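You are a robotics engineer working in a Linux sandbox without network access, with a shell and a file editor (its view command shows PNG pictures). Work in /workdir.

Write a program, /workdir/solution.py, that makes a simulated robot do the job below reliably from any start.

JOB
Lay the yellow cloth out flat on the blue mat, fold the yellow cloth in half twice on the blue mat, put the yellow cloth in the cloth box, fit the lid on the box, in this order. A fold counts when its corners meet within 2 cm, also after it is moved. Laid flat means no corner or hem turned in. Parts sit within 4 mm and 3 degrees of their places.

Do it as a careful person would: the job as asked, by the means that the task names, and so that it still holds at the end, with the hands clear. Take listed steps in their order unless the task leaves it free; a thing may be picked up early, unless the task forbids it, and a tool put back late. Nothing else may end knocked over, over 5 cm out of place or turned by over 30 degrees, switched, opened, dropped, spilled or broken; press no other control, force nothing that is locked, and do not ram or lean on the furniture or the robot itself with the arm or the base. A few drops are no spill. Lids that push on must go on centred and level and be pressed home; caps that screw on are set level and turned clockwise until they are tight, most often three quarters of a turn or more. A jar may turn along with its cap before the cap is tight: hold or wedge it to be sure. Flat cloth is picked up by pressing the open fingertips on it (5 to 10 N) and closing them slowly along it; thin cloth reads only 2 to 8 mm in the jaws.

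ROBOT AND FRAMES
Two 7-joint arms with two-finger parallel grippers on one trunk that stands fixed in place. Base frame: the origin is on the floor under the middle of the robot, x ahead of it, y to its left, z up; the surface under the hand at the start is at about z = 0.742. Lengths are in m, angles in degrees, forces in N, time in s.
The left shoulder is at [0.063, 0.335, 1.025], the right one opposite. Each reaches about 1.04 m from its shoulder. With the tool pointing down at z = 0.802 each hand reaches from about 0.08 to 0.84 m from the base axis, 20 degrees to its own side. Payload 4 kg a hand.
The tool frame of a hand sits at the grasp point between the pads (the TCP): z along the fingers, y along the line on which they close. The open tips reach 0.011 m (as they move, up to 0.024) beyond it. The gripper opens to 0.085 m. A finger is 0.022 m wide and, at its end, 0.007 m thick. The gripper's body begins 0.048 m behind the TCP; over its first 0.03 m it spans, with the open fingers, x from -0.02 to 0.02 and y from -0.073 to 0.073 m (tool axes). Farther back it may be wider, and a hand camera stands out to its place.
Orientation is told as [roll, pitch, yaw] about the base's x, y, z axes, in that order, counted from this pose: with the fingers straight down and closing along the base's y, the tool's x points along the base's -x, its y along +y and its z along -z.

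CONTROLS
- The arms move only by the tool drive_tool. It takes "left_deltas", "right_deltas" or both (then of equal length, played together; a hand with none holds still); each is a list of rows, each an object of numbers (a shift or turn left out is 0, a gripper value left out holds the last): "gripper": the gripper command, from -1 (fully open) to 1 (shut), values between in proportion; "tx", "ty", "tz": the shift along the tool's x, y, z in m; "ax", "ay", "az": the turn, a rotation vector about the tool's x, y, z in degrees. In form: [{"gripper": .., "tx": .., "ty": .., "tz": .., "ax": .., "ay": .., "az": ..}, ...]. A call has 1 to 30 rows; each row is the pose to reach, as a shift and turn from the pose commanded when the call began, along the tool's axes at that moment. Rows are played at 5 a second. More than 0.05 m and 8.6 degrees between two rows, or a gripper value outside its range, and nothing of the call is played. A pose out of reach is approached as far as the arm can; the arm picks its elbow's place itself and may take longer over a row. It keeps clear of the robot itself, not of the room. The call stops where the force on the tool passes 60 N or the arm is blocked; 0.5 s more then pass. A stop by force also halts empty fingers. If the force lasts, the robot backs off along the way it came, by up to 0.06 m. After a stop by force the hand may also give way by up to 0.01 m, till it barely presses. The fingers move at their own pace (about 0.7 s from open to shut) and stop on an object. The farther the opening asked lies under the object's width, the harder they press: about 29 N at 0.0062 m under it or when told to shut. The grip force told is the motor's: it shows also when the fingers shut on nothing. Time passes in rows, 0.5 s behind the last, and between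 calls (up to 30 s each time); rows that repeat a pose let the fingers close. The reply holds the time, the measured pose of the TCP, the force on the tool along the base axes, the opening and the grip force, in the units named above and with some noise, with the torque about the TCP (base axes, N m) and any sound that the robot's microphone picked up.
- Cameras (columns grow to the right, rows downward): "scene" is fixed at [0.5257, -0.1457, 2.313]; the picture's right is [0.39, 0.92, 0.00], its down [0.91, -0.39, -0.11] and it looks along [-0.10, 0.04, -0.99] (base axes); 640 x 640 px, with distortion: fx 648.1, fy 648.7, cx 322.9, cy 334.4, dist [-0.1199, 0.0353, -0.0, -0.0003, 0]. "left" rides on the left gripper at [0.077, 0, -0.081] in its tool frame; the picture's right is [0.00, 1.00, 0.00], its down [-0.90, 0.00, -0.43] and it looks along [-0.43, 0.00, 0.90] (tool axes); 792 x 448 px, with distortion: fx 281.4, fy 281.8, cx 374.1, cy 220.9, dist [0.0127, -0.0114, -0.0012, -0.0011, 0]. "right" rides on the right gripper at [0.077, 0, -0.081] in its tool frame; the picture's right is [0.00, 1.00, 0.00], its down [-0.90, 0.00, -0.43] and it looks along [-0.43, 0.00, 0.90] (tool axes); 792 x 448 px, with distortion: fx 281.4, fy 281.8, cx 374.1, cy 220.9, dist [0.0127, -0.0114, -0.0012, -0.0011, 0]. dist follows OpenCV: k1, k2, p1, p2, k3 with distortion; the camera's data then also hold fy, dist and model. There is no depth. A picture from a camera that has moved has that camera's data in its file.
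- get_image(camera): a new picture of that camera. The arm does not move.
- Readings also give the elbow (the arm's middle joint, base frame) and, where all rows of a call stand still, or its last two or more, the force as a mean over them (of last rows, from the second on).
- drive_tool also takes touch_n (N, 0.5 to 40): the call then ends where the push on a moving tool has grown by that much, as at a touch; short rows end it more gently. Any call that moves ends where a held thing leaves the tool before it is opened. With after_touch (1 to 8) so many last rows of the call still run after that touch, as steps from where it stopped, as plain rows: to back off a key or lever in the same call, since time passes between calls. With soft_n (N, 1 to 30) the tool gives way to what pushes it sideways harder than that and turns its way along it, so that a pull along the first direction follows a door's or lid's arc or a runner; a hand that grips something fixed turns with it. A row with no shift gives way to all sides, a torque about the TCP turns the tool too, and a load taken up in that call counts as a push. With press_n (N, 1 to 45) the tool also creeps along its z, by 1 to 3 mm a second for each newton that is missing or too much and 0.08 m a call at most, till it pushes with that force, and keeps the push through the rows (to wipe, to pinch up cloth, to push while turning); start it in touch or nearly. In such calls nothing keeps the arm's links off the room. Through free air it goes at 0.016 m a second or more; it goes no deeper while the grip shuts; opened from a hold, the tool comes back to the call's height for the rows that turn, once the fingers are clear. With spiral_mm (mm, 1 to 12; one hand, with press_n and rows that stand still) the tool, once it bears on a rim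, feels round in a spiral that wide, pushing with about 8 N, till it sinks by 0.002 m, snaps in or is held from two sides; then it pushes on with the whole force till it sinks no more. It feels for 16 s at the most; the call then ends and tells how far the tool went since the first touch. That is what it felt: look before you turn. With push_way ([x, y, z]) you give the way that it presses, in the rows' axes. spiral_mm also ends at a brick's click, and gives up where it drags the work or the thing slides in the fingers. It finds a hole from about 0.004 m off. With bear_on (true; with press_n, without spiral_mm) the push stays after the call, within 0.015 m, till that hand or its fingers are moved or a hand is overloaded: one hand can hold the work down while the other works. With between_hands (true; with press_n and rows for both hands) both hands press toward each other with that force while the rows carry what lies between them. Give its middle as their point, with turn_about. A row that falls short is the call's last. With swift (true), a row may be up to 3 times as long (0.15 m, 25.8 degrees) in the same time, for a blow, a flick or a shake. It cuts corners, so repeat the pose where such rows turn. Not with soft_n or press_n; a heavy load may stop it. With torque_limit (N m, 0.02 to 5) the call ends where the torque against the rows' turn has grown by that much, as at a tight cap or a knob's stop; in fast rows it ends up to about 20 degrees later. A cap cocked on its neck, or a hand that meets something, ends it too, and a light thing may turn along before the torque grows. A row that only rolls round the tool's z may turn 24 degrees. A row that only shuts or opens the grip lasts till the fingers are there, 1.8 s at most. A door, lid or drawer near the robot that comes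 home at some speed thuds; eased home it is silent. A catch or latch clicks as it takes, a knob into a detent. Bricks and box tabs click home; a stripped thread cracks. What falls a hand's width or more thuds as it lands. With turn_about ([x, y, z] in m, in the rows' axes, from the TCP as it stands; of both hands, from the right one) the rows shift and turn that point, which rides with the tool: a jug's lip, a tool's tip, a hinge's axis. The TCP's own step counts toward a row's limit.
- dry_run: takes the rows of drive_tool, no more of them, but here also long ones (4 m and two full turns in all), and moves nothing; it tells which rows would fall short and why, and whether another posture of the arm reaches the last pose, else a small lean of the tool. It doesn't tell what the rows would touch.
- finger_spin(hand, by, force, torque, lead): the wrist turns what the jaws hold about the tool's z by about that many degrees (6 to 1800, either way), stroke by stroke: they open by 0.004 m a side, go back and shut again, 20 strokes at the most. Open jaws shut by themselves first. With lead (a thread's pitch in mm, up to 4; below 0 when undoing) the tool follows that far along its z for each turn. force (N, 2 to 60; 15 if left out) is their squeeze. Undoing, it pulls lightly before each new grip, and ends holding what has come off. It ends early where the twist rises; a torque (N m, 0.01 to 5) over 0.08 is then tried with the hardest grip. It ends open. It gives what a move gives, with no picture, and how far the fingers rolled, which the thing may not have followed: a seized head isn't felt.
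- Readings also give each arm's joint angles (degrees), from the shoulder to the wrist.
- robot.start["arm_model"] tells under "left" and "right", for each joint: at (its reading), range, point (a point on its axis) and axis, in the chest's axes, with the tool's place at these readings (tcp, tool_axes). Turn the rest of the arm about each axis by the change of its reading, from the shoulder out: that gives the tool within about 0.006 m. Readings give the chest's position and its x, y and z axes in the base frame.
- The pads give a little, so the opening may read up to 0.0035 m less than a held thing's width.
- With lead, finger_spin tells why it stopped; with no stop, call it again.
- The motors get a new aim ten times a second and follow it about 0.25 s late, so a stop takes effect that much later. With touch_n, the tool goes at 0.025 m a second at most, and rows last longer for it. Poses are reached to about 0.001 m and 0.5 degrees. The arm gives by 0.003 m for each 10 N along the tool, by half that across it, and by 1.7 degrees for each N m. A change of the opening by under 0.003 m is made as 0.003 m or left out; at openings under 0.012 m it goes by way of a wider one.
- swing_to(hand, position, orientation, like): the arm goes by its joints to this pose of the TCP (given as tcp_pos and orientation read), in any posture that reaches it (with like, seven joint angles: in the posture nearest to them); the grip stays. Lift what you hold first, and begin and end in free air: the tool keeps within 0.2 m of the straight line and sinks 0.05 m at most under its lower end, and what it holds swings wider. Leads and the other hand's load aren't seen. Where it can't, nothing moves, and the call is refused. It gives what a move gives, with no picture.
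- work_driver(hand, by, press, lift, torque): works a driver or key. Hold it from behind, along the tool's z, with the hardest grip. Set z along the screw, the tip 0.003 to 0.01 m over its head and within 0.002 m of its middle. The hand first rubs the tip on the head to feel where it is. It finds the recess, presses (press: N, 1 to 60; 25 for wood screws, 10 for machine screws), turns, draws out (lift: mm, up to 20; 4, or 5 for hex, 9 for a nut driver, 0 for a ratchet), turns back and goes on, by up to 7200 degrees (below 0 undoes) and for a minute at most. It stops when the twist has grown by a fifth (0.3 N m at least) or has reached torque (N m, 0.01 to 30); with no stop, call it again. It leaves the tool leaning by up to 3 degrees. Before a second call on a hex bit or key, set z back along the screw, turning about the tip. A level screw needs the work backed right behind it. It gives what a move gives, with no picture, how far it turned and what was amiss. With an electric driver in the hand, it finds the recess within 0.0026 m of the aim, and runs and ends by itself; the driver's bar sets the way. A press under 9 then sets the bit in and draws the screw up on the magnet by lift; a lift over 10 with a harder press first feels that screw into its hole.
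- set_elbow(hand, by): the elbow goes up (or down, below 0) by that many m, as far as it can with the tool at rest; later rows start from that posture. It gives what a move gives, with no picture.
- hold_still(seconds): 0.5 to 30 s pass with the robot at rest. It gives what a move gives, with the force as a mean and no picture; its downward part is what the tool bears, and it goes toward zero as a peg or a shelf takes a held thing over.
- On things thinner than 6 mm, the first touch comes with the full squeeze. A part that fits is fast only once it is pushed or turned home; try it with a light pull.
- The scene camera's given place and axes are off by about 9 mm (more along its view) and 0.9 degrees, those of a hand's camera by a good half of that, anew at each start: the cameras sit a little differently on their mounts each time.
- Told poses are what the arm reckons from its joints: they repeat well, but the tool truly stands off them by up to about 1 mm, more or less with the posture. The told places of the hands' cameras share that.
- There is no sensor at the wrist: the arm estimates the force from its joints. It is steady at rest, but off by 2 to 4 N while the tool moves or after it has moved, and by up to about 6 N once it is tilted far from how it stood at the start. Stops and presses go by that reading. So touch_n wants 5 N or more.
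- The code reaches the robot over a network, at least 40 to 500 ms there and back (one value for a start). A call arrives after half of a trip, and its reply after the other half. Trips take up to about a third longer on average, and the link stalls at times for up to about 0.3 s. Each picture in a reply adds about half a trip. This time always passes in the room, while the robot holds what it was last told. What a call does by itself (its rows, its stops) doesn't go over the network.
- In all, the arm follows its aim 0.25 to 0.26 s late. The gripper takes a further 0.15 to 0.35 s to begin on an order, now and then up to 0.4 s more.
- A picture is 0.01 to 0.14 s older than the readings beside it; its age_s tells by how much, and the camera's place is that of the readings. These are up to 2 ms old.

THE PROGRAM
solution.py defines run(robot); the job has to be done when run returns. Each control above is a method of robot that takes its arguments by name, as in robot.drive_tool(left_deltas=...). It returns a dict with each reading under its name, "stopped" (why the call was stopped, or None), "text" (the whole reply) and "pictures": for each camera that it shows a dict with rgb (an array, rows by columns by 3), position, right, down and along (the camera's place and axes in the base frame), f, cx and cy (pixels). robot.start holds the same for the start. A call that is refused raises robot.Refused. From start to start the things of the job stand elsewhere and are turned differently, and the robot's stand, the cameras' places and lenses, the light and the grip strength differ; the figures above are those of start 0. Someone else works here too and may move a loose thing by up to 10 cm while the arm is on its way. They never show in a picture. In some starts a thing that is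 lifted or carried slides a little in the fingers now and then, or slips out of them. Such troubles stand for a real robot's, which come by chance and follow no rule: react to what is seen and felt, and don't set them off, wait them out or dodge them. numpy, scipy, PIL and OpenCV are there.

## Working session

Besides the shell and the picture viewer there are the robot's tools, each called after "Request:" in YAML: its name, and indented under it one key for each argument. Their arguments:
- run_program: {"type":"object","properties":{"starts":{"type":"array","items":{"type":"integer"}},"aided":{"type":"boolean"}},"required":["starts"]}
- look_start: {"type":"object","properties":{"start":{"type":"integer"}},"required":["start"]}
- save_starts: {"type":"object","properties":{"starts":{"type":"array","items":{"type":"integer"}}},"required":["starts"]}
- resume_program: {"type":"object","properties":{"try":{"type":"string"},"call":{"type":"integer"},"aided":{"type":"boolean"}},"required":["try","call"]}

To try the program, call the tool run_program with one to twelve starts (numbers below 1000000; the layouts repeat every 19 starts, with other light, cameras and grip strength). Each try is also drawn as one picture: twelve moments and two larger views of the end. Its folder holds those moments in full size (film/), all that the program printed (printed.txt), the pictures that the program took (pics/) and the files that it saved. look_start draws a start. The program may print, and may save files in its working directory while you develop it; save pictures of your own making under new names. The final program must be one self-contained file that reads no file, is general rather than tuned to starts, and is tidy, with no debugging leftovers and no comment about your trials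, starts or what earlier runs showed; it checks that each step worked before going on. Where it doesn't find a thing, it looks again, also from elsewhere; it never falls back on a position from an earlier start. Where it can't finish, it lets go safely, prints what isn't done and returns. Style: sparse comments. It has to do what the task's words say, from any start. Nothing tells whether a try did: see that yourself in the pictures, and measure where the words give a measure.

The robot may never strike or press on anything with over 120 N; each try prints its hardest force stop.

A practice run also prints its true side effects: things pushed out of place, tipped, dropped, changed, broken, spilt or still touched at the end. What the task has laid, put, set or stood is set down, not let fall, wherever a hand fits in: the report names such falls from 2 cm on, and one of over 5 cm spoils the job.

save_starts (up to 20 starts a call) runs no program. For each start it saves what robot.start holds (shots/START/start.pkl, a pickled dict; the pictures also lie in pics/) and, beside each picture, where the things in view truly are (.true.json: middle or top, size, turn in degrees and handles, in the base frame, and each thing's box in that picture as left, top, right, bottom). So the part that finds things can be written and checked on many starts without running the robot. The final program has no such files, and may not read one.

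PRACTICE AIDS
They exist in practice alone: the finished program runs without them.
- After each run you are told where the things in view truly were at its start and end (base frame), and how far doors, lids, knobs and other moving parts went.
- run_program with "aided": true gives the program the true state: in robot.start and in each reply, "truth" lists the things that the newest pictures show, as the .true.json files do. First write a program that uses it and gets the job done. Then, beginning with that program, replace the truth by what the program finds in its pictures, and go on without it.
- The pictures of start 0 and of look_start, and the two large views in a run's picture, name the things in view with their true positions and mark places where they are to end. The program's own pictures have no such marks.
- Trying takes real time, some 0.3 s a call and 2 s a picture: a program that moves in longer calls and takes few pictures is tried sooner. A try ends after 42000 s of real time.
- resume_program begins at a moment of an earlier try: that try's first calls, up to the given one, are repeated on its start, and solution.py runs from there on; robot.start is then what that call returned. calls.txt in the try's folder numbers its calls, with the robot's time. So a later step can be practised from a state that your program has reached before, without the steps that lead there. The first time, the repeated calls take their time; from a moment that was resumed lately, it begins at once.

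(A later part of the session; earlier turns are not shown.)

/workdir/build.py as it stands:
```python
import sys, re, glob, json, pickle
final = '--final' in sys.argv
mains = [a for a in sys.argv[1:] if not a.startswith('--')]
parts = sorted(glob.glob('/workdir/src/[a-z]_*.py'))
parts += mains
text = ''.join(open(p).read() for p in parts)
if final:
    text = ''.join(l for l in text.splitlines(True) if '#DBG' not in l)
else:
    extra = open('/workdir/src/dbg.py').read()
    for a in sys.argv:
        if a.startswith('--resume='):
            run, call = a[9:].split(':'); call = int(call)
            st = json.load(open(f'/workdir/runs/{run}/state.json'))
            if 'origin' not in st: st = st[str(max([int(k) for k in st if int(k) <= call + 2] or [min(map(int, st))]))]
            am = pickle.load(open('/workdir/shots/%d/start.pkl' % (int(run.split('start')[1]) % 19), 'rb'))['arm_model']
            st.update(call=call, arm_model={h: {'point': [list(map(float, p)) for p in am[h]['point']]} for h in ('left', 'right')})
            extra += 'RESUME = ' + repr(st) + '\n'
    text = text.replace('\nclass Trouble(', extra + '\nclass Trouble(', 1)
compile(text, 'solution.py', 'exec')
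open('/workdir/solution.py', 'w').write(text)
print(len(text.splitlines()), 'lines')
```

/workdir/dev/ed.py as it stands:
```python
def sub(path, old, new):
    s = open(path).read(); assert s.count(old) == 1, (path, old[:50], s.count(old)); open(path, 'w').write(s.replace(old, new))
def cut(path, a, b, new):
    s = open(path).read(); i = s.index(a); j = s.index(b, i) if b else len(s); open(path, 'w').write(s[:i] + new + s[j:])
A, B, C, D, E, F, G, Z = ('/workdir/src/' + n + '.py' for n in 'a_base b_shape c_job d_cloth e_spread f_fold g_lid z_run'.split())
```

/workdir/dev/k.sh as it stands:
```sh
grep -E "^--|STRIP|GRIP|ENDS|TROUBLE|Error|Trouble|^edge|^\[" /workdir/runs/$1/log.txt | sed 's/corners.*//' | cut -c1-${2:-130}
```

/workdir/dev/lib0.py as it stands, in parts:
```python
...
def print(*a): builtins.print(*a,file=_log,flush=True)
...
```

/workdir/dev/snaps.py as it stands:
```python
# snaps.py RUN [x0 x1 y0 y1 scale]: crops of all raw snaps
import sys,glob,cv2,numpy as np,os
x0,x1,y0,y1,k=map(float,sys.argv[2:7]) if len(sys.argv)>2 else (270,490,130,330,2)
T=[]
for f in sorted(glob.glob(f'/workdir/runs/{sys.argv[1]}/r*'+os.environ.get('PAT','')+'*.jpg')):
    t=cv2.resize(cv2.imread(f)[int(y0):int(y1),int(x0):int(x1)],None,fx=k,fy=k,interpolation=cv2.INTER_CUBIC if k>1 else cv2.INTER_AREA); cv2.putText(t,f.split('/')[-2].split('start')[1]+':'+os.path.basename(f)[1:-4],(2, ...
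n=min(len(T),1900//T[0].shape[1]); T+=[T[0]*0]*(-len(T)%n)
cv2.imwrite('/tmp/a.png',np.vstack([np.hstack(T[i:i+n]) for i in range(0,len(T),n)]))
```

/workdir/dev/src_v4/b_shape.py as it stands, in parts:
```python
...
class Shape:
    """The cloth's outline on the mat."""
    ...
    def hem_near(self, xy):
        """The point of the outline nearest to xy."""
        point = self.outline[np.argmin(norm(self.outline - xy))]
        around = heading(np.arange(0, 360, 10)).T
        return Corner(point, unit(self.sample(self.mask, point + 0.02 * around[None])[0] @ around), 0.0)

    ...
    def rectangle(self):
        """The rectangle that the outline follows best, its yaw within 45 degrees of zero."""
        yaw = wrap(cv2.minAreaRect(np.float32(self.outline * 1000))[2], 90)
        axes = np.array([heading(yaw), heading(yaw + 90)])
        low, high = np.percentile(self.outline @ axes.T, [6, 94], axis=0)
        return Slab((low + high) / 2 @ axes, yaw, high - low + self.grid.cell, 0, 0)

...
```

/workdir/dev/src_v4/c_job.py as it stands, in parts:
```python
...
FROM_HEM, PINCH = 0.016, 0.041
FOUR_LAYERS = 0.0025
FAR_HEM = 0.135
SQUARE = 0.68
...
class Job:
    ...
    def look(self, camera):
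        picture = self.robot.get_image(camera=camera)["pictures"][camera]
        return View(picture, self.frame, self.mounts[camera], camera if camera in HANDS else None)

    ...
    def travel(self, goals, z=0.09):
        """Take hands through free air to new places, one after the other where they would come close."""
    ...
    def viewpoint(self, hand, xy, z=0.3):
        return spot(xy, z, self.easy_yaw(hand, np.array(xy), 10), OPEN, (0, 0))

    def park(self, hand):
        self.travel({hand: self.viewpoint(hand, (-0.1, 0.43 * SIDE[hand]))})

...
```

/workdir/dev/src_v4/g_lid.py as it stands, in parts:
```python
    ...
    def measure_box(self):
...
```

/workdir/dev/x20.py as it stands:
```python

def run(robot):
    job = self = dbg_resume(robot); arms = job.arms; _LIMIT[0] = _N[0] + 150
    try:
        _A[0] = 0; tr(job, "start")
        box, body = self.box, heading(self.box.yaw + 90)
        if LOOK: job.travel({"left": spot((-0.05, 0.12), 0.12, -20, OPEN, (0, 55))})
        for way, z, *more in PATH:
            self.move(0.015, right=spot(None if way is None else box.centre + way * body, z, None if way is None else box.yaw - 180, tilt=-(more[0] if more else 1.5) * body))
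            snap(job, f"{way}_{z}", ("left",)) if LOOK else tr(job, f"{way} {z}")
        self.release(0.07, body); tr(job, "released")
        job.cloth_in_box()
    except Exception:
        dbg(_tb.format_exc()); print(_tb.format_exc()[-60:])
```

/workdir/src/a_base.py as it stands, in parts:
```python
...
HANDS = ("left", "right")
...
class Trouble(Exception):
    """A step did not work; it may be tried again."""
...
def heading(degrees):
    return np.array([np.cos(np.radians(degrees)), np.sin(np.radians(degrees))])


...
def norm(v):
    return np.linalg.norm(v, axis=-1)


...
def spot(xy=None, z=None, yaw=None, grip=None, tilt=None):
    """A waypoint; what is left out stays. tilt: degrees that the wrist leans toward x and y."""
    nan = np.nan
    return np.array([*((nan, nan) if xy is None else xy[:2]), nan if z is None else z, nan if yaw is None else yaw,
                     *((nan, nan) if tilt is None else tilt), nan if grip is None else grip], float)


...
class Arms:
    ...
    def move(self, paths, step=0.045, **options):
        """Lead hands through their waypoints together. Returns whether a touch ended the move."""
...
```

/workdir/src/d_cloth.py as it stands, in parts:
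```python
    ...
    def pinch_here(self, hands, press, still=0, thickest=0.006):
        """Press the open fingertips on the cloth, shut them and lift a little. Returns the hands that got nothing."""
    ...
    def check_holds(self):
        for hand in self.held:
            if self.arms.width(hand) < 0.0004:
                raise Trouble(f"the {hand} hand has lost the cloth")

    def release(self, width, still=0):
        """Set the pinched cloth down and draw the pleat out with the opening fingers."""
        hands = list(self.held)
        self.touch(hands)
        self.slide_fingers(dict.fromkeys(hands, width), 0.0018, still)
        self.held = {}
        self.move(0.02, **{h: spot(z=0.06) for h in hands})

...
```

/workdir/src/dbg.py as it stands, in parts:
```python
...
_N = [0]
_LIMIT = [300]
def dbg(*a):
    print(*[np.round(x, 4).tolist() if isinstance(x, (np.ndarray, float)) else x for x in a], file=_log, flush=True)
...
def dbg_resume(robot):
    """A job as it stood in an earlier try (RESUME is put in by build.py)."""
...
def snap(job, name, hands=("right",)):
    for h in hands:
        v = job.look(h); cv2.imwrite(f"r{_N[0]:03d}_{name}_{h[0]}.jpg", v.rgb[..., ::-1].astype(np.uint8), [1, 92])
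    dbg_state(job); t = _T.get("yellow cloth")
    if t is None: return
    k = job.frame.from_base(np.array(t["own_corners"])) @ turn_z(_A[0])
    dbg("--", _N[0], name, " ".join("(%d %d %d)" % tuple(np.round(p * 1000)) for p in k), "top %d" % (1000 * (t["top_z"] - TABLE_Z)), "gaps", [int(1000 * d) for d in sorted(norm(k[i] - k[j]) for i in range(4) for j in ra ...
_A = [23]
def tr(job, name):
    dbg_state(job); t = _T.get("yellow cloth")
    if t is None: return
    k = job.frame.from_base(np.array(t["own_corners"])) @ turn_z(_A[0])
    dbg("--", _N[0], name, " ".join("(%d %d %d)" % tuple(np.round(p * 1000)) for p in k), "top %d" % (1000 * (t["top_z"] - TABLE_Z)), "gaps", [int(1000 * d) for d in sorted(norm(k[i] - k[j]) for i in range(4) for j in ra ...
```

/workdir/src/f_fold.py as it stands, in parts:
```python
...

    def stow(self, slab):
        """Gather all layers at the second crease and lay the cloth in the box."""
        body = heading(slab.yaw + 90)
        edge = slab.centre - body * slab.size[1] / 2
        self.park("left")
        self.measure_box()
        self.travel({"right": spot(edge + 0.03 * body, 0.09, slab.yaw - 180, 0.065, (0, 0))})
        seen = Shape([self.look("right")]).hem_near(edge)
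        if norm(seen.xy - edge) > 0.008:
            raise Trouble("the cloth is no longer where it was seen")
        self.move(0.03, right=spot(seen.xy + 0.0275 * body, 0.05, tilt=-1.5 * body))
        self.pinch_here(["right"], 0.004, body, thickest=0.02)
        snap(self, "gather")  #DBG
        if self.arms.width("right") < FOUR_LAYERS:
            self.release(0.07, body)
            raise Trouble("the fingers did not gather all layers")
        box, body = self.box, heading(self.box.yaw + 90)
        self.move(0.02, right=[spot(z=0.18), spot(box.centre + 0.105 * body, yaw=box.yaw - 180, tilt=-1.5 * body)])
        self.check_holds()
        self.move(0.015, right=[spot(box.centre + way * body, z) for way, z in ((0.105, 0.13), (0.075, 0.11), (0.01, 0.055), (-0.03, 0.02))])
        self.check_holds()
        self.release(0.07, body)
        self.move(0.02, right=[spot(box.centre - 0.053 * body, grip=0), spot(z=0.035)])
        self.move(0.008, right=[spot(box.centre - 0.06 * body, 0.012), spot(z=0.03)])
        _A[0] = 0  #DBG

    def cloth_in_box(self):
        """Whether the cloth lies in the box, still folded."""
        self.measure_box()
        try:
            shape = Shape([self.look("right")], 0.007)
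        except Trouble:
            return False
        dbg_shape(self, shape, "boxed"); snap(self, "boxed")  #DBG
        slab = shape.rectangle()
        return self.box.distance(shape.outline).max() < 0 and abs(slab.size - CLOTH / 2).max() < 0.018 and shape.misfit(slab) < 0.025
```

Request:
resume_program:
  try: "049_start12"
  call: 192
  aided: true

```text
start 12: the program ran to its end; ended at 427 s after 23 calls; force stops 0; side effects: none; picture: runs/051_start12/film.png
truly, at the start (base frame, m): yellow cloth middle [0.636, 0.013, 0.762], its own corners [[0.592, 0.039, 0.743], [0.527, -0.019, 0.751], [0.628, -0.054, 0.743], [0.736, 0.151, 0.743]], 27% lying open; blue mat top [0.575, 0.044, 0.742], turned 178.0 degrees; cloth box top [0.514, -0.298, 0.746], turned -92.0 degrees; box lid middle [0.633, 0.344, 0.761], turned 72.0 degrees; cloth box middle [0.514, -0.298, 0.764], turned -92.0 degrees
truly, at the end (base frame, m): yellow cloth middle [0.511, -0.292, 0.75], its own corners [[0.433, -0.199, 0.748], [0.435, -0.197, 0.748], [0.427, -0.215, 0.753], [0.437, -0.2, 0.749]], 25% lying open; blue mat top [0.575, 0.044, 0.742], turned 178.0 degrees; cloth box top [0.514, -0.301, 0.746], turned -93.0 degrees; box lid middle [0.513, 0.473, 0.761], turned 87.0 degrees; cloth box middle [0.514, -0.301, 0.764], turned -93.0 degrees
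```

```bash
cd /workdir; bash dev/k.sh 051_start12 200; python3 dev/snaps.py 051_start12 200 650 60 400 1
```

```text
-- 192 start (-132 86 2) (-125 87 1) (-129 84 7) (-129 90 2) top 45 gaps [7, 7]
-- 195 None_0.035 (-131 85 2) (-125 87 1) (-126 76 7) (-128 88 2) top 66 gaps [3, 4, 6, 11, 12, 13]
-- 197 0.19_0.035 (-124 -23 2) (-118 -25 1) (-125 -37 8) (-119 -24 3) top 66 gaps [2, 5, 6, 15, 15, 15]
-- 199 0.15_0.08 (-129 -97 2) (-123 -98 1) (-129 -111 4) (-124 -97 3) top 110 gaps [2, 5, 6, 14, 15, 15]
-- 201 0.1_0.08 (-128 -142 2) (-122 -141 1) (-128 -156 4) (-123 -142 3) top 110 gaps [2, 5, 6, 14, 15, 16]
-- 203 0.06_0.07 (-128 -175 1) (-123 -174 1) (-129 -184 8) (-124 -173 1) top 100 gaps [1, 4, 5, 11, 13, 13]
-- 205 0.01_0.055 (-133 -230 6) (-131 -228 6) (-137 -247 12) (-128 -230 7) top 84 gaps [2, 4, 5, 18, 19, 21]
-- 207 -0.035_0.02 (-130 -246 6) (-128 -243 6) (-135 -263 12) (-125 -246 7) top 50 gaps [2, 4, 5, 19, 20, 21]
-- 211 released (-130 -251 6) (-128 -248 6) (-135 -267 11) (-126 -251 7) top 31 gaps [18, 20]
[214] boxed cover 0.251 rect 0.182x0.182 yaw 0 misfit 0.016 
-- 215 boxed (-130 -251 6) (-128 -248 6) (-135 -267 11) (-126 -251 7) top 31 gaps [2, 3, 4, 17, 18, 20]
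```

View /tmp/a.png

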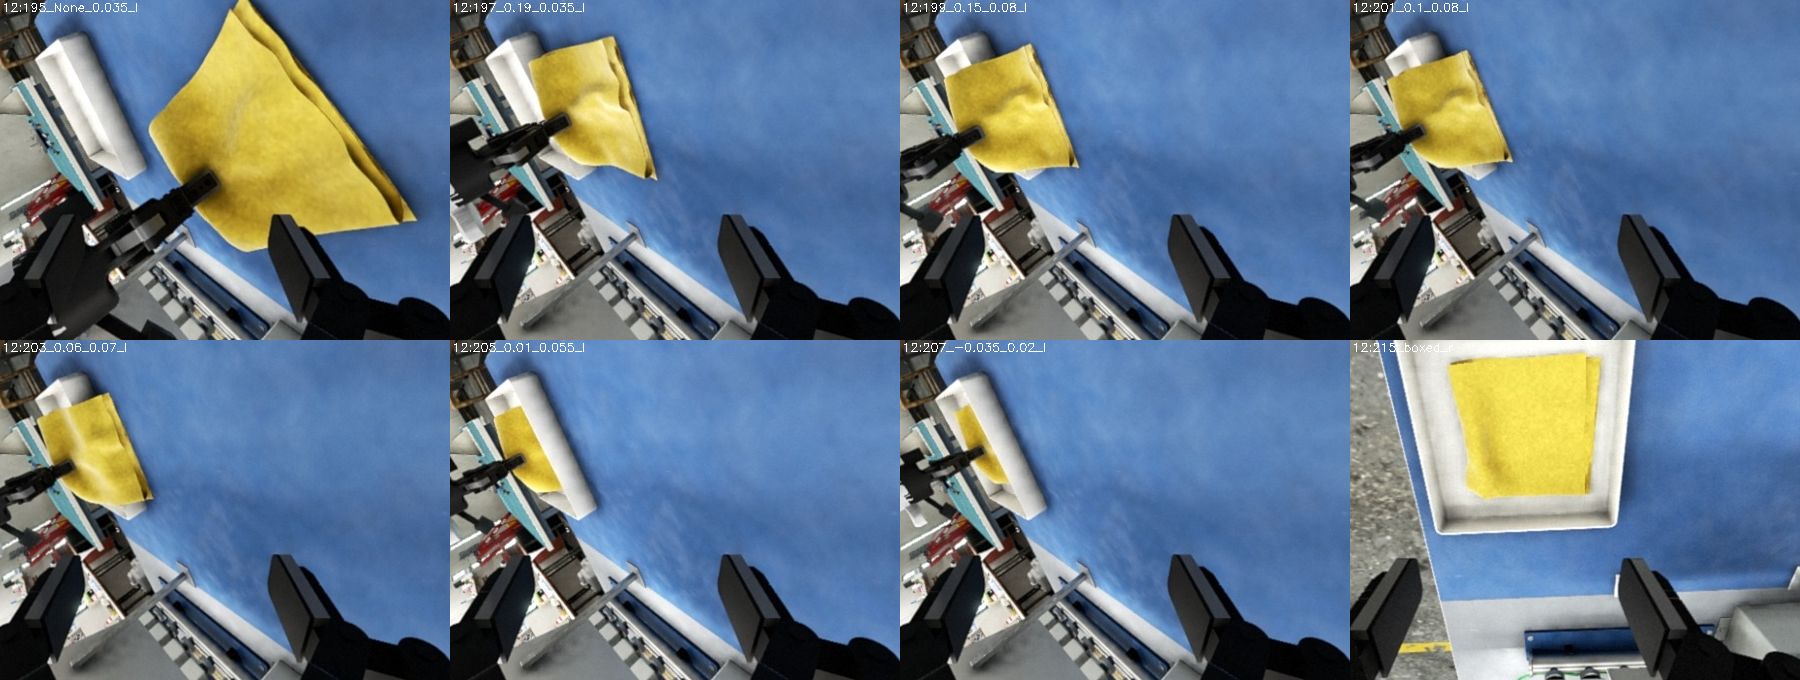

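```bash
cd /workdir && cat > /tmp/p.py <<'E'
LOOK = 0
PATH = [(None, 0.02, -25), (0.2, 0.02, -25), (0.15, 0.08, -55), (0.1, 0.085, -55), (0.06, 0.085, -55), (0.02, 0.075, -45), (0.0, 0.05, -20), (-0.03, 0.02)]
E
python3 build.py dev/x20.py /tmp/p.py --resume=049_start12:192
```

```text
1526 lines
```

Request:
resume_program:
  try: "049_start12"
  call: 192
  aided: true

```text
start 12: the program ran to its end; ended at 423 s after 16 calls; force stops 0; side effects: none; picture: runs/052_start12/film.png
truly, at the start (base frame, m): yellow cloth middle [0.636, 0.013, 0.762], its own corners [[0.592, 0.039, 0.743], [0.527, -0.019, 0.751], [0.628, -0.054, 0.743], [0.736, 0.151, 0.743]], 27% lying open; blue mat top [0.575, 0.044, 0.742], turned 178.0 degrees; cloth box top [0.514, -0.298, 0.746], turned -92.0 degrees; box lid middle [0.633, 0.344, 0.761], turned 72.0 degrees; cloth box middle [0.514, -0.298, 0.764], turned -92.0 degrees
truly, at the end (base frame, m): yellow cloth middle [0.512, -0.284, 0.75], its own corners [[0.436, -0.189, 0.748], [0.44, -0.189, 0.747], [0.428, -0.206, 0.752], [0.44, -0.189, 0.749]], 25% lying open; blue mat top [0.575, 0.044, 0.742], turned 178.0 degrees; cloth box top [0.514, -0.298, 0.746], turned -92.0 degrees; box lid middle [0.513, 0.473, 0.761], turned 87.0 degrees; cloth box middle [0.514, -0.298, 0.764], turned -92.0 degrees; flanged steel tube middle [0.567, 0.696, 0.77], turned -92.0 degrees; short steel stub middle [0.487, 0.694, 0.758], turned -92.0 degrees; small copper blank middle [0.67, 0.674, 0.77], turned -2.0 degrees; flanged steel tube middle [0.5, 0.769, 0.77], turned -92.0 degrees; bronze bellows middle [0.58, 0.771, 0.777], turned -92.0 degrees; small copper blank middle [0.672, 0.717, 0.77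], turned -2.0 degrees; large steel blank middle [0.674, 0.761, 0.777], turned -2.0 degrees
```

```bash
cd /workdir; bash dev/k.sh 052_start12 200; grep -E "^ +#" runs/052_start12/log.txt | cut -c1-150
```

```text
-- 192 start (-132 86 2) (-125 87 1) (-129 84 7) (-129 90 2) top 45 gaps [7, 7]
-- 193 None 0.02 (-132 86 2) (-125 87 1) (-128 81 6) (-129 90 2) top 50 gaps [8, 9]
-- 194 0.2 0.02 (-122 -8 2) (-116 -10 1) (-123 -20 7) (-118 -7 2) top 50 gaps [14, 15]
-- 195 0.15 0.08 (-123 -98 2) (-117 -99 1) (-126 -111 5) (-119 -97 2) top 115 gaps [16, 16]
-- 196 0.1 0.085 (-123 -147 1) (-117 -148 1) (-126 -159 3) (-119 -145 2) top 123 gaps [15, 16]
-- 197 0.06 0.085 (-128 -186 1) (-123 -187 1) (-133 -194 14) (-124 -185 1) top 120 gaps [18, 18]
-- 198 0.02 0.075 (-128 -233 6) (-125 -233 5) (-136 -249 10) (-125 -233 7) top 106 gaps [19, 19]
-- 199 0.0 0.05 (-128 -231 6) (-124 -231 5) (-136 -247 10) (-125 -231 7) top 79 gaps [19, 20]
-- 200 -0.03 0.02 (-126 -238 6) (-123 -238 5) (-134 -256 10) (-122 -238 7) top 50 gaps [20, 21]
-- 204 released (-127 -240 6) (-123 -240 5) (-135 -258 10) (-123 -240 7) top 31 gaps [21, 21]
[207] boxed cover 0.251 rect 0.182x0.181 yaw -1 misfit 0.016 
-- 208 boxed (-127 -240 6) (-123 -240 5) (-135 -258 10) (-123 -240 7) top 31 gaps [2, 4, 4, 19, 21, 21]
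    #193 t=394.0 r [0.009, 0.026, 0.0196] err 0.0011 yaw -149 F [-1.7, 0.5, -0.5] w 0.0096 27.9 q [45, 75, -7, 26, 24, 90, -21] 
    #194 t=398.1 r [-0.0463, -0.1466, 0.0201] err 0.0006 yaw -180 F [-0.1, 0.6, -0.7] w 0.0096 28.2 q [37, 56, -2, 71, 22, 71, -52] 
    #195 t=400.2 r [-0.0461, -0.1958, 0.081] err 0.0010 yaw -180 F [-2.2, 0.9, 0.3] w 0.0096 27.8 q [47, 68, 7, 54, 30, 100, -50] 
    #196 t=401.8 r [-0.0456, -0.2473, 0.0859] err 0.0017 yaw -180 F [-1.7, 1.8, -0.8] w 0.0096 27.9 q [44, 63, 8, 66, 32, 92, -52] 
    #197 t=403.1 r [-0.0461, -0.2848, 0.0859] err 0.0016 yaw -180 F [-1.8, 0.9, -0.2] w 0.0096 27.9 q [42, 60, 9, 73, 33, 87, -52] 
    #198 t=404.4 r [-0.0468, -0.3258, 0.0745] err 0.0008 yaw -180 F [-1.8, 1.2, -0.1] w 0.0096 28.5 q [36, 52, 7, 85, 33, 73, -51] 
    #199 t=406.0 r [-0.0462, -0.3461, 0.0494] err 0.0006 yaw -180 F [-1.0, 0.1, 0.0] w 0.0096 28.5 q [17, 41, -1, 98, 25, 51, -38] 
    #200 t=407.5 r [-0.0459, -0.377, 0.0195] err 0.0012 yaw -180 F [0.8, 0.3, -1.0] w 0.0096 28.0 q [-12, 41, -16, 104, 15, 37, -15] 
    #201 t=408.4 r [-0.0465, -0.3764, 0.0133] err 0.0008 yaw -180 F [0.2, 0.3, 0.3] w 0.0096 28.0 q [-11, 41, -15, 104, 15, 36, -15] 
    #202 t=410.1 r [-0.0453, -0.3768, 0.0046] err 0.0226 yaw -180 F [0.1, -0.1, 1.1] w 0.0096 28.7 q [-11, 42, -15, 104, 15, 35, -15] stopped in row 5
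    #203 t=413.7 r [-0.0461, -0.4107, -0.0047] err 0.0014 yaw -180 F [0.4, 2.5, 2.5] w 0.0707 0.6 q [-15, 44, -15, 105, 16, 34, -11] 
    #204 t=415.2 r [-0.0464, -0.4111, 0.0599] err 0.0013 yaw -180 F [0.1, -0.4, -1.4] w 0.0707 0.1 q [-17, 37, -17, 102, 13, 43, -9] 
    #205 t=421.2 r [-0.0472, -0.3458, 0.2699] err 0.0009 yaw -3 F [0.8, 0.8, -1.0] w 0.0828 0.0 q [-35, 36, -70, 82, 34, 85, 141] 
```

```bash
cd /workdir && cat > dev/x21.py <<'E'

def run(robot):
    job = self = dbg_resume(robot); arms = job.arms; _LIMIT[0] = _N[0] + 150
    try:
        slab = Shape([job.look(h) for h in HANDS]).rectangle()
        _A[0] = slab.yaw; tr(job, "start")
        body = heading(slab.yaw + 90)
        edge = slab.centre - body * slab.size[1] / 2
        self.travel({"left": self.viewpoint("left", (-0.1, 0.43)), "right": spot(edge + 0.03 * body, 0.09, slab.yaw - 180, W, (0, 0))})
        seen = Shape([self.look("right")]).hem_near(edge)
        self.move(0.03, right=spot(seen.xy + (DEPTH - W / 2) * body, 0.05, tilt=-TILT * body))
        self.pinch_here(["right"], PRESS, body, thickest=0.02)
        snap(self, "gather"); _A[0] = 0
        box, body = self.box, heading(self.box.yaw + 90)
        for way, z, *more in PATH:
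            self.move(0.015, right=spot(None if way is None else box.centre + way * body, z, None if way is None else box.yaw - 180, tilt=-(more[0] if more else 1.5) * body))
            tr(job, f"{way} {z}")
        self.release(W + 0.005, body); tr(job, "released")
        job.cloth_in_box()
    except Exception:
        dbg(_tb.format_exc()); print(_tb.format_exc()[-60:])
E
cat > /tmp/p.py <<'E'
W, DEPTH, TILT, PRESS = 0.04, 0.03, 3, 0.003
PATH = [(None, 0.035), (0.19, 0.035), (0.15, 0.085), (0.06, 0.085), (-0.02, 0.06), (-0.065, 0.02)]
E
python3 build.py dev/x21.py /tmp/p.py --resume=049_start12:181
```

```text
1533 lines
```

Request:
resume_program:
  try: "049_start12"
  call: 181
  aided: true

```text
start 12: the program ran to its end; ended at 411 s after 24 calls; force stops 0; side effects: none; picture: runs/053_start12/film.png
truly, at the start (base frame, m): yellow cloth middle [0.636, 0.013, 0.762], its own corners [[0.592, 0.039, 0.743], [0.527, -0.019, 0.751], [0.628, -0.054, 0.743], [0.736, 0.151, 0.743]], 27% lying open; blue mat top [0.575, 0.044, 0.742], turned 178.0 degrees; cloth box top [0.514, -0.298, 0.746], turned -92.0 degrees; box lid middle [0.633, 0.344, 0.761], turned 72.0 degrees; cloth box middle [0.514, -0.298, 0.764], turned -92.0 degrees
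truly, at the end (base frame, m): yellow cloth middle [0.508, -0.301, 0.749], its own corners [[0.428, -0.211, 0.748], [0.431, -0.213, 0.747], [0.428, -0.214, 0.754], [0.431, -0.212, 0.749]], 25% lying open; blue mat top [0.575, 0.044, 0.742], turned 178.0 degrees; cloth box top [0.514, -0.301, 0.746], turned -92.0 degrees; box lid middle [0.513, 0.473, 0.761], turned 87.0 degrees; cloth box middle [0.514, -0.301, 0.764], turned -92.0 degrees; flanged steel tube middle [0.567, 0.696, 0.77], turned -92.0 degrees; short steel stub middle [0.487, 0.694, 0.758], turned -92.0 degrees; small copper blank middle [0.67, 0.674, 0.77], turned -2.0 degrees; flanged steel tube middle [0.5, 0.769, 0.77], turned -92.0 degrees; bronze bellows middle [0.58, 0.771, 0.777], turned -92.0 degrees; small copper blank middle [0.672, 0.717, 0.77], turned -2.0 degrees; large steel blank middle [0.674, 0.761, 0.777], turned -2.0 degrees
```

```bash
cd /workdir; bash dev/k.sh 053_start12 200; python3 dev/snaps.py 053_start12 0 792 0 448 1
```

```text
-- 183 start (-68 142 1) (-61 140 1) (-67 142 6) (-64 143 2) top 17 gaps [7, 7]
GRIP 0 r:2.5/31
-- 191 gather (-67 136 2) (-61 135 1) (-66 133 6) (-63 137 2) top 32 gaps [2, 4, 4, 5, 6, 7]
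-- 192 None 0.035 (-126 76 2) (-120 78 1) (-124 74 6) (-123 79 2) top 52 gaps [6, 7]
-- 193 0.19 0.035 (-124 -7 2) (-119 -8 1) (-124 -9 6) (-120 -5 2) top 50 gaps [6, 7]
-- 194 0.15 0.085 (-132 -81 2) (-125 -83 1) (-130 -84 6) (-128 -80 2) top 100 gaps [6, 7]
-- 195 0.06 0.085 (-132 -164 1) (-126 -164 1) (-132 -164 4) (-128 -161 2) top 99 gaps [6, 6]
-- 196 -0.02 0.06 (-130 -231 6) (-127 -233 5) (-130 -234 12) (-127 -231 7) top 75 gaps [6, 7]
-- 197 -0.065 0.02 (-131 -260 6) (-129 -262 5) (-132 -262 12) (-128 -261 7) top 36 gaps [6, 7]
-- 201 released (-134 -263 6) (-131 -265 5) (-134 -266 12) (-131 -264 7) top 25 gaps [6, 7]
[204] boxed cover 0.248 rect 0.180x0.178 yaw 0 misfit 0.014 
-- 205 boxed (-134 -263 6) (-131 -265 5) (-134 -266 12) (-131 -264 7) top 25 gaps [2, 3, 3, 6, 6, 7]
```

View /tmp/a.png

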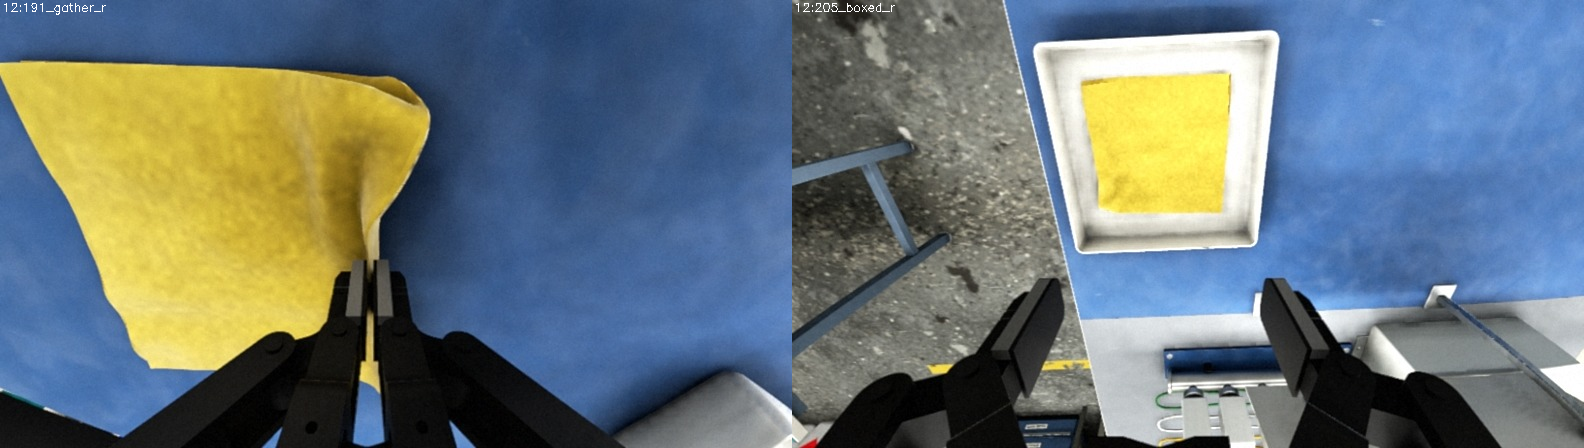

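```bash
cd /workdir && python3 - <<'E'
import sys; sys.path.insert(0,'dev')
from ed import *
cut(F,"    def stow(","    def cloth_in_box",'''    def stow(self, slab):
        """Stand the second crease up between the fingers and draw the cloth over the rim, so that its layers never hang apart."""
        body = heading(slab.yaw + 90)
        edge = slab.centre - body * slab.size[1] / 2
        self.park("left")
        self.measure_box()
        self.travel({"right": spot(edge + 0.03 * body, 0.09, slab.yaw - 180, 0.04, (0, 0))})
        seen = Shape([self.look("right")]).hem_near(edge)
        if norm(seen.xy - edge) > 0.008:
            raise Trouble("the cloth is no longer where it was seen")
        self.move(0.03, right=spot(seen.xy + 0.01 * body, 0.05, tilt=-3 * body))
        if self.pinch_here(["right"], 0.003, body, thickest=0.02):
            raise Trouble("the cloth could not be pinched")
        snap(self, "gather")  #DBG
        box, body = self.box, heading(self.box.yaw + 90)
        for path in (((0.19, 0.035),), ((0.15, 0.085), (0.06, 0.085), (-0.02, 0.06), (-0.065, 0.02))):
            self.move(0.015, right=[spot(z=0.035)] + [spot(box.centre + way * body, z, box.yaw - 180, None, (0, 0)) for way, z in path])
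            self.check_holds()
            tr(self, "drawn")  #DBG
        self.release(0.03, body)
        self.move(0.015, right=[spot(box.centre - 0.045 * body, grip=0), spot(z=0.018), spot(box.centre - 0.09 * body)])
        _A[0] = 0  #DBG

''')
sub(C,"FOUR_LAYERS = 0.0025\n","")
sub('/workdir/src/dbg.py',"_LIMIT = [300]","_LIMIT = [380]")
E
python3 build.py && python3 dev/mock.py 2>&1 | tail -5
```

```text
1505 lines
fetch ok 9
f1 ok 15
f2 ok 46
stow ok 17
w ok 7
```

Request:
run_program:
  starts: [0,2,3,5,6,7,8,9,10,12,14,16]
  aided: true

```text
start 0: the program ran to its end; ended at 762 s after 380 calls; force stops 0; side effects: viewport cloth is still touched; picture: runs/054_start0/film.png
truly, at the start (base frame, m): yellow cloth middle [0.453, -0.203, 0.761], its own corners [[0.423, -0.176, 0.743], [0.344, -0.227, 0.75], [0.434, -0.273, 0.743], [0.575, -0.105, 0.743]], 25% lying open; blue mat top [0.453, -0.121, 0.742], turned 178.0 degrees; cloth box top [0.396, -0.464, 0.746], turned -92.0 degrees; box lid middle [0.485, 0.258, 0.761], turned -78.0 degrees; cloth box middle [0.396, -0.464, 0.764], turned -92.0 degrees
truly, at the end (base frame, m): yellow cloth middle [0.508, -0.084, 1.014], its own corners [[0.474, -0.083, 0.919], [0.527, 0.079, 1.081], [0.538, -0.228, 1.122], [0.493, -0.213, 0.834]], 13% lying open; blue mat top [0.453, -0.121, 0.742], turned 178.0 degrees; cloth box top [0.396, -0.464, 0.746], turned -92.0 degrees; box lid middle [0.386, 0.311, 0.761], turned -92.0 degrees
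  ^^^^^^^^^^^^^^^^^^^^^^^^^^^^^^^^
RuntimeError: call limit

start 2: the program ran to its end; ended at 731 s after 380 calls; force stops 0; side effects: viewport cloth is still touched; picture: runs/054_start2/film.png
truly, at the start (base frame, m): yellow cloth middle [0.472, -0.063, 0.759], its own corners [[0.447, -0.051, 0.743], [0.395, -0.132, 0.749], [0.512, -0.124, 0.743], [0.536, 0.07, 0.743]], 26% lying open; blue mat top [0.538, -0.014, 0.742], turned 179.0 degrees; cloth box top [0.487, -0.358, 0.746], turned -91.0 degrees; box lid middle [0.523, 0.3, 0.761], turned -30.0 degrees; cloth box middle [0.487, -0.358, 0.764], turned -91.0 degrees
truly, at the end (base frame, m): yellow cloth middle [0.514, 0.066, 0.755], its own corners [[0.545, 0.033, 0.747], [0.505, 0.264, 0.743], [0.518, 0.047, 0.743], [0.478, -0.088, 0.743]], 30% lying open; blue mat top [0.538, -0.014, 0.742], turned 179.0 degrees; cloth box top [0.487, -0.358, 0.746], turned -91.0 degrees; box lid middle [0.466, 0.419, 0.761], turned -1.0 degrees; small copper blank middle [0.615, 0.618, 0.77], turned -1.0 degrees; flanged steel tube middle [0.511, 0.637, 0.77], turned -91.0 degrees; short steel stub middle [0.431, 0.634, 0.758], turned -91.0 degrees; small copper blank middle [0.615, 0.662, 0.77], turned -1.0 degrees; cloth box middle [0.487, -0.358, 0.764], turned -91.0 degrees; green gauge plug middle [0.994, -0.107, 0.749], turned -1.0 degrees
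  ^^^^^^^^^^^^^^^^^^^^^^^^^^^^^^^^
RuntimeError: call limit

start 3: the program ran to its end; ended at 731 s after 380 calls; force stops 0; side effects: none; picture: runs/054_start3/film.png
truly, at the start (base frame, m): yellow cloth middle [0.557, -0.044, 0.762], its own corners [[0.52, -0.025, 0.743], [0.468, -0.076, 0.762], [0.552, -0.115, 0.748], [0.678, 0.067, 0.744]], 22% lying open; blue mat top [0.593, -0.047, 0.742], turned 173.0 degrees; cloth box top [0.505, -0.383, 0.746], turned -97.0 degrees; box lid middle [0.71, 0.291, 0.761], turned 74.0 degrees; cloth box middle [0.505, -0.383, 0.764], turned -97.0 degrees; short steel stub middle [0.555, 0.608, 0.758], turned -97.0 degrees; flanged steel tube middle [0.574, 0.682, 0.77], turned -97.0 degrees; flanged steel tube middle [0.635, 0.604, 0.77], turned -97.0 degrees; bronze bellows middle [0.578, 0.757, 0.777], turned -97.0 degrees; bronze bellows middle [0.654, 0.677, 0.777], turned -97.0 degrees; flanged steel tube middle [0.658, 0.752, 0.77], turned -97.0 degrees; small copper blank middle [0.736, 0.573, 0.77], turned -7.0 degrees; small copper blank middle [0.741, 0.617, 0.77], turned -7.0 degrees; large steel blank middle [0.746, 0.661, 0.777], turned -7.0 degrees; large steel blank middle [0.752, 0.704, 0.777], turned -7.0 degrees; blank holder middle [0.748, 0.661, 0.754], turned -97.0 degrees
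truly, at the end (base frame, m): yellow cloth middle [0.5, -0.378, 0.75], its own corners [[0.425, -0.28, 0.747], [0.421, -0.298, 0.75], [0.431, -0.284, 0.747], [0.433, -0.281, 0.747]], 26% lying open; blue mat top [0.593, -0.047, 0.742], turned 173.0 degrees; cloth box top [0.505, -0.383, 0.746], turned -97.0 degrees; box lid middle [0.59, 0.05, 0.761], turned 82.0 degrees; flanged steel tube middle [0.635, 0.604, 0.77], turned -97.0 degrees; short steel stub middle [0.555, 0.608, 0.758], turned -97.0 degrees; small copper blank middle [0.736, 0.573, 0.77], turned -7.0 degrees; flanged steel tube middle [0.574, 0.682, 0.77], turned -97.0 degrees; bronze bellows middle [0.654, 0.677, 0.777], turned -97.0 degrees; small copper blank middle [0.741, 0.617, 0.77], turned -7.0 degrees; large steel blank middle [0.746, 0.661, 0.777], turned -7.0 degrees
  ^^^^^^^^^^^^^^^^^^^^^^^^^^^^^^^^
RuntimeError: call limit

start 5: the program ran to its end; ended at 768 s after 380 calls; force stops 0; side effects: viewport cloth is still touched; picture: runs/054_start5/film.png
truly, at the start (base frame, m): yellow cloth middle [0.586, 0.03, 0.761], its own corners [[0.542, 0.056, 0.743], [0.5, -0.036, 0.754], [0.602, -0.052, 0.743], [0.661, 0.177, 0.743]], 33% lying open; blue mat top [0.526, 0.081, 0.742], turned -173.0 degrees; cloth box top [0.521, -0.266, 0.746], turned -83.0 degrees; box lid middle [0.477, 0.416, 0.761], turned -56.0 degrees; cloth box middle [0.521, -0.266, 0.764], turned -83.0 degrees
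truly, at the end (base frame, m): yellow cloth middle [0.452, 0.178, 0.753], its own corners [[0.458, 0.379, 0.743], [0.447, 0.224, 0.742], [0.48, 0.014, 0.743], [0.385, 0.13, 0.744]], 32% lying open; blue mat top [0.526, 0.081, 0.742], turned -173.0 degrees; cloth box top [0.521, -0.266, 0.746], turned -83.0 degrees; box lid middle [0.394, 0.5, 0.761], turned -84.0 degrees; cloth box middle [0.521, -0.266, 0.764], turned -83.0 degrees; small copper blank middle [0.516, 0.718, 0.77], turned 7.0 degrees; flanged steel tube middle [0.41, 0.723, 0.77], turned -83.0 degrees; small copper blank middle [0.51, 0.761, 0.77], turned 7.0 degrees
  ^^^^^^^^^^^^^^^^^^^^^^^^^^^^^^^^
RuntimeError: call limit

start 6: the program ran to its end; ended at 784 s after 380 calls; force stops 0; side effects: viewport cloth is still touched; picture: runs/054_start6/film.png
truly, at the start (base frame, m): yellow cloth middle [0.549, 0.107, 0.761], its own corners [[0.512, 0.133, 0.742], [0.448, 0.062, 0.752], [0.546, 0.023, 0.743], [0.656, 0.195, 0.743]], 29% lying open; blue mat top [0.567, 0.136, 0.742], turned -173.0 degrees; cloth box top [0.56, -0.212, 0.746], turned -83.0 degrees; box lid middle [0.563, 0.466, 0.761], turned 149.0 degrees; cloth box middle [0.56, -0.212, 0.764], turned -83.0 degrees
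truly, at the end (base frame, m): yellow cloth middle [0.425, 0.307, 0.85], its own corners [[0.346, 0.27, 0.779], [0.348, 0.276, 0.774], [0.363, 0.24, 0.765], [0.387, 0.248, 0.771]], 8% lying open; blue mat top [0.567, 0.136, 0.742], turned -173.0 degrees; cloth box top [0.56, -0.212, 0.746], turned -83.0 degrees; box lid middle [0.439, 0.555, 0.761], turned -173.0 degrees
  ^^^^^^^^^^^^^^^^^^^^^^^^^^^^^^^^
RuntimeError: call limit

start 7: the program ran to its end; ended at 607 s after 319 calls; force stops 0; side effects: none; picture: runs/054_start7/film.png
truly, at the start (base frame, m): yellow cloth middle [0.402, -0.094, 0.76], its own corners [[0.37, -0.073, 0.743], [0.302, -0.135, 0.757], [0.418, -0.166, 0.743], [0.466, 0.047, 0.743]], 29% lying open; blue mat top [0.456, -0.074, 0.742], turned -177.0 degrees; cloth box top [0.43, -0.42, 0.746], turned -87.0 degrees; box lid middle [0.505, 0.264, 0.761], turned 142.0 degrees; cloth box middle [0.43, -0.42, 0.764], turned -87.0 degrees
truly, at the end (base frame, m): yellow cloth middle [0.431, -0.422, 0.749], its own corners [[0.346, -0.343, 0.75], [0.347, -0.331, 0.751], [0.354, -0.33, 0.749], [0.355, -0.335, 0.747]], 26% lying open; blue mat top [0.456, -0.074, 0.742], turned -177.0 degrees; cloth box top [0.43, -0.42, 0.746], turned -87.0 degrees; box lid middle [0.432, -0.419, 0.799], turned -176.0 degrees; cloth box middle [0.43, -0.42, 0.764], turned -87.0 degrees; flanged steel tube middle [0.381, 0.574, 0.77], turned -87.0 degrees; short steel stub middle [0.302, 0.564, 0.758], turned -87.0 degrees; small copper blank middle [0.486, 0.562, 0.77], turned 3.0 degrees; flanged steel tube middle [0.307, 0.64, 0.77], turned -87.0 degrees; small copper blank middle [0.483, 0.606, 0.77], turned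 3.0 degrees; bronze bellows middle [0.387, 0.649, 0.777], turned -87.0 degrees; large steel blank middle [0.481, 0.65, 0.777], turned 3.0 degrees

start 8: the program ran to its end; ended at 826 s after 380 calls; force stops 0; side effects: viewport cloth is still touched; picture: runs/054_start8/film.png
truly, at the start (base frame, m): yellow cloth middle [0.378, -0.008, 0.762], its own corners [[0.351, 0.022, 0.742], [0.291, -0.063, 0.745], [0.365, -0.087, 0.743], [0.484, 0.103, 0.743]], 26% lying open; blue mat top [0.446, 0.025, 0.742], turned -177.0 degrees; cloth box top [0.419, -0.322, 0.746], turned -87.0 degrees; box lid middle [0.429, 0.371, 0.761], turned -14.0 degrees; cloth box middle [0.419, -0.322, 0.764], turned -87.0 degrees
truly, at the end (base frame, m): yellow cloth middle [0.312, 0.061, 0.809], its own corners [[0.405, -0.113, 0.75], [0.407, 0.169, 0.743], [0.295, 0.21, 0.852], [0.298, -0.063, 0.78]], 37% lying open; blue mat top [0.446, 0.025, 0.742], turned -177.0 degrees; cloth box top [0.419, -0.322, 0.746], turned -87.0 degrees; box lid middle [0.342, 0.452, 0.761], turned 4.0 degrees; cloth box middle [0.419, -0.322, 0.764], turned -87.0 degrees
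  ^^^^^^^^^^^^^^^^^^^^^^^^^^^^^^^^
RuntimeError: call limit

start 9: the program ran to its end; ended at 755 s after 380 calls; force stops 0; side effects: viewport cloth is still touched; picture: runs/054_start9/film.png
truly, at the start (base frame, m): yellow cloth middle [0.618, 0.098, 0.761], its own corners [[0.58, 0.123, 0.743], [0.517, 0.055, 0.752], [0.611, 0.02, 0.743], [0.758, 0.184, 0.743]], 25% lying open; blue mat top [0.644, 0.049, 0.742], turned -175.0 degrees; cloth box top [0.627, -0.298, 0.746], turned -85.0 degrees; box lid middle [0.669, 0.429, 0.761], turned -168.0 degrees; cloth box middle [0.627, -0.298, 0.764], turned -85.0 degrees
truly, at the end (base frame, m): yellow cloth middle [0.6, 0.118, 0.754], its own corners [[0.568, -0.027, 0.761], [0.666, 0.114, 0.743], [0.605, 0.331, 0.743], [0.606, 0.096, 0.753]], 31% lying open; blue mat top [0.644, 0.049, 0.742], turned -175.0 degrees; cloth box top [0.627, -0.298, 0.746], turned -85.0 degrees; box lid middle [0.527, 0.472, 0.761], turned -175.0 degrees; cloth box middle [0.627, -0.298, 0.764], turned -85.0 degrees; small copper blank middle [0.657, 0.686, 0.77], turned 5.0 degrees; flanged steel tube middle [0.552, 0.695, 0.77], turned -85.0 degrees; small copper blank middle [0.653, 0.73, 0.77], turned 5.0 degrees
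  ^^^^^^^^^^^^^^^^^^^^^^^^^^^^^^^^
RuntimeError: call limit

start 10: the program ran to its end; ended at 734 s after 380 calls; force stops 0; side effects: viewport cloth is still touched; picture: runs/054_start10/film.png
truly, at the start (base frame, m): yellow cloth middle [0.454, 0.008, 0.759], its own corners [[0.424, 0.048, 0.742], [0.358, -0.033, 0.751], [0.498, -0.059, 0.747], [0.517, 0.138, 0.746]], 31% lying open; blue mat top [0.461, -0.048, 0.742], turned -176.0 degrees; cloth box top [0.436, -0.394, 0.746], turned -86.0 degrees; box lid middle [0.404, 0.31, 0.761], turned -125.0 degrees; cloth box middle [0.436, -0.394, 0.764], turned -86.0 degrees
truly, at the end (base frame, m): yellow cloth middle [0.386, 0.027, 0.756], its own corners [[0.462, 0.236, 0.743], [0.453, -0.058, 0.762], [0.395, -0.117, 0.743], [0.422, -0.03, 0.742]], 35% lying open; blue mat top [0.461, -0.048, 0.742], turned -176.0 degrees; cloth box top [0.436, -0.394, 0.746], turned -86.0 degrees; box lid middle [0.355, 0.377, 0.761], turned -86.0 degrees; small copper blank middle [0.488, 0.588, 0.77], turned 4.0 degrees; flanged steel tube middle [0.384, 0.6, 0.77], turned -86.0 degrees; short steel stub middle [0.304, 0.59, 0.758], turned -86.0 degrees; small copper blank middle [0.486, 0.632, 0.77], turned 4.0 degrees
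  ^^^^^^^^^^^^^^^^^^^^^^^^^^^^^^^^
RuntimeError: call limit

start 12: the program crashed; ended at 757 s after 380 calls; force stops 0; side effects: cloth box lid is still touched; picture: runs/054_start12/film.png
truly, at the start (base frame, m): yellow cloth middle [0.636, 0.013, 0.762], its own corners [[0.592, 0.039, 0.743], [0.527, -0.019, 0.751], [0.628, -0.054, 0.743], [0.736, 0.151, 0.743]], 27% lying open; blue mat top [0.575, 0.044, 0.742], turned 178.0 degrees; cloth box top [0.514, -0.298, 0.746], turned -92.0 degrees; box lid middle [0.633, 0.344, 0.761], turned 72.0 degrees; cloth box middle [0.514, -0.298, 0.764], turned -92.0 degrees
truly, at the end (base frame, m): yellow cloth middle [0.51, -0.27, 0.749], its own corners [[0.438, -0.17, 0.747], [0.433, -0.188, 0.747], [0.428, -0.191, 0.751], [0.441, -0.178, 0.757]], 27% lying open; blue mat top [0.575, 0.044, 0.742], turned 178.0 degrees; cloth box top [0.508, -0.289, 0.746], turned -90.0 degrees; box lid middle [0.509, -0.288, 0.799], turned 89.0 degrees; cloth box middle [0.508, -0.289, 0.764], turned -90.0 degrees; flanged steel tube middle [0.567, 0.696, 0.77], turned -92.0 degrees; short steel stub middle [0.487, 0.694, 0.758], turned -92.0 degrees; small copper blank middle [0.67, 0.674, 0.77], turned -2.0 degrees; flanged steel tube middle [0.5, 0.769, 0.77], turned -92.0 degrees; bronze bellows middle [0.58, 0.771, 0.777], turned -92.0 degrees; small copper blank middle [0.672, 0.717, 0.77], turned -2.0 degrees; large steel blank middle [0.674, 0.761, 0.777], turned -2.0 degrees
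Not done: fitting the lid (the lid does not sit on the box).
Traceback (most recent call last):
  File "solution.py", line 1504, in run
    job.withdraw()
    ~~~~~~~~~~~~^^
  File "solution.py", line 1492, in withdraw
    step()
    ~~~~^^
  File "solution.py", line 978, in let_go
    self.open_hand(h, 0.055)
    ~~~~~~~~~~~~~~^^^^^^^^^^
  File "solution.py", line 1390, in open_hand
    self.move(**{hand: spot(grip=max(width, arms.at[hand][6]))})
    ~~~~~~~~~^^^^^^^^^^^^^^^^^^^^^^^^^^^^^^^^^^^^^^^^^^^^^^^^^^^
  File "solution.py", line 737, in move
    self.arms.move(paths, step)
    ~~~~~~~~~~~~~~^^^^^^^^^^^^^
  File "solution.py", line 299, in move
    stopped = self.play({h: t[first:first + 30] for h, t in track.items()}, options)
  File "solution.py", line 339, in play
    self.reply = self.robot.drive_tool(**rows, **options)
                 ~~~~~~~~~~~~~~~~~~~~~^^^^^^^^^^^^^^^^^^^
  File "solution.py", line 67, in call
    if _N[0] > _LIMIT[0]: raise RuntimeError("call limit")
                          ^^^^^^^^^^^^^^^^^^^^^^^^^^^^^^^^
RuntimeError: call limit

start 14: the program ran to its end; ended at 800 s after 380 calls; force stops 0; side effects: viewport cloth is still touched; picture: runs/054_start14/film.png
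truly, at the start (base frame, m): yellow cloth middle [0.558, -0.072, 0.765], its own corners [[0.532, -0.048, 0.742], [0.47, -0.13, 0.751], [0.571, -0.126, 0.759], [0.689, 0.025, 0.745]], 22% lying open; blue mat top [0.543, -0.043, 0.742], turned -179.0 degrees; cloth box top [0.504, -0.388, 0.746], turned -89.0 degrees; box lid middle [0.577, 0.323, 0.761], turned -31.0 degrees; cloth box middle [0.504, -0.388, 0.764], turned -89.0 degrees
truly, at the end (base frame, m): yellow cloth middle [0.355, -0.005, 0.758], its own corners [[0.408, -0.135, 0.747], [0.352, 0.152, 0.768], [0.383, 0.174, 0.773], [0.397, -0.092, 0.752]], 26% lying open; blue mat top [0.543, -0.043, 0.742], turned -179.0 degrees; cloth box top [0.504, -0.388, 0.746], turned -89.0 degrees; box lid middle [0.454, 0.386, 0.761], turned 1.0 degrees; cloth box middle [0.504, -0.388, 0.764], turned -89.0 degrees
  ^^^^^^^^^^^^^^^^^^^^^^^^^^^^^^^^
RuntimeError: call limit

start 16: the program ran to its end; ended at 707 s after 380 calls; force stops 0; side effects: viewport cloth is still touched; picture: runs/054_start16/film.png
truly, at the start (base frame, m): yellow cloth middle [0.583, 0.064, 0.76], its own corners [[0.541, 0.092, 0.743], [0.497, -0.011, 0.768], [0.575, -0.011, 0.743], [0.711, 0.192, 0.743]], 31% lying open; blue mat top [0.609, 0.085, 0.742], turned -177.0 degrees; cloth box top [0.582, -0.261, 0.746], turned -87.0 degrees; box lid middle [0.606, 0.395, 0.761], turned 53.0 degrees; cloth box middle [0.582, -0.261, 0.764], turned -87.0 degrees
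truly, at the end (base frame, m): yellow cloth middle [0.57, 0.135, 0.746], its own corners [[0.584, -0.044, 0.744], [0.588, -0.051, 0.744], [0.408, 0.238, 0.747], [0.416, 0.218, 0.743]], 47% lying open; blue mat top [0.609, 0.085, 0.742], turned -177.0 degrees; cloth box top [0.582, -0.261, 0.746], turned -87.0 degrees; box lid middle [0.506, 0.511, 0.761], turned 93.0 degrees; cloth box middle [0.582, -0.261, 0.764], turned -87.0 degrees
  ^^^^^^^^^^^^^^^^^^^^^^^^^^^^^^^^
RuntimeError: call limit
```

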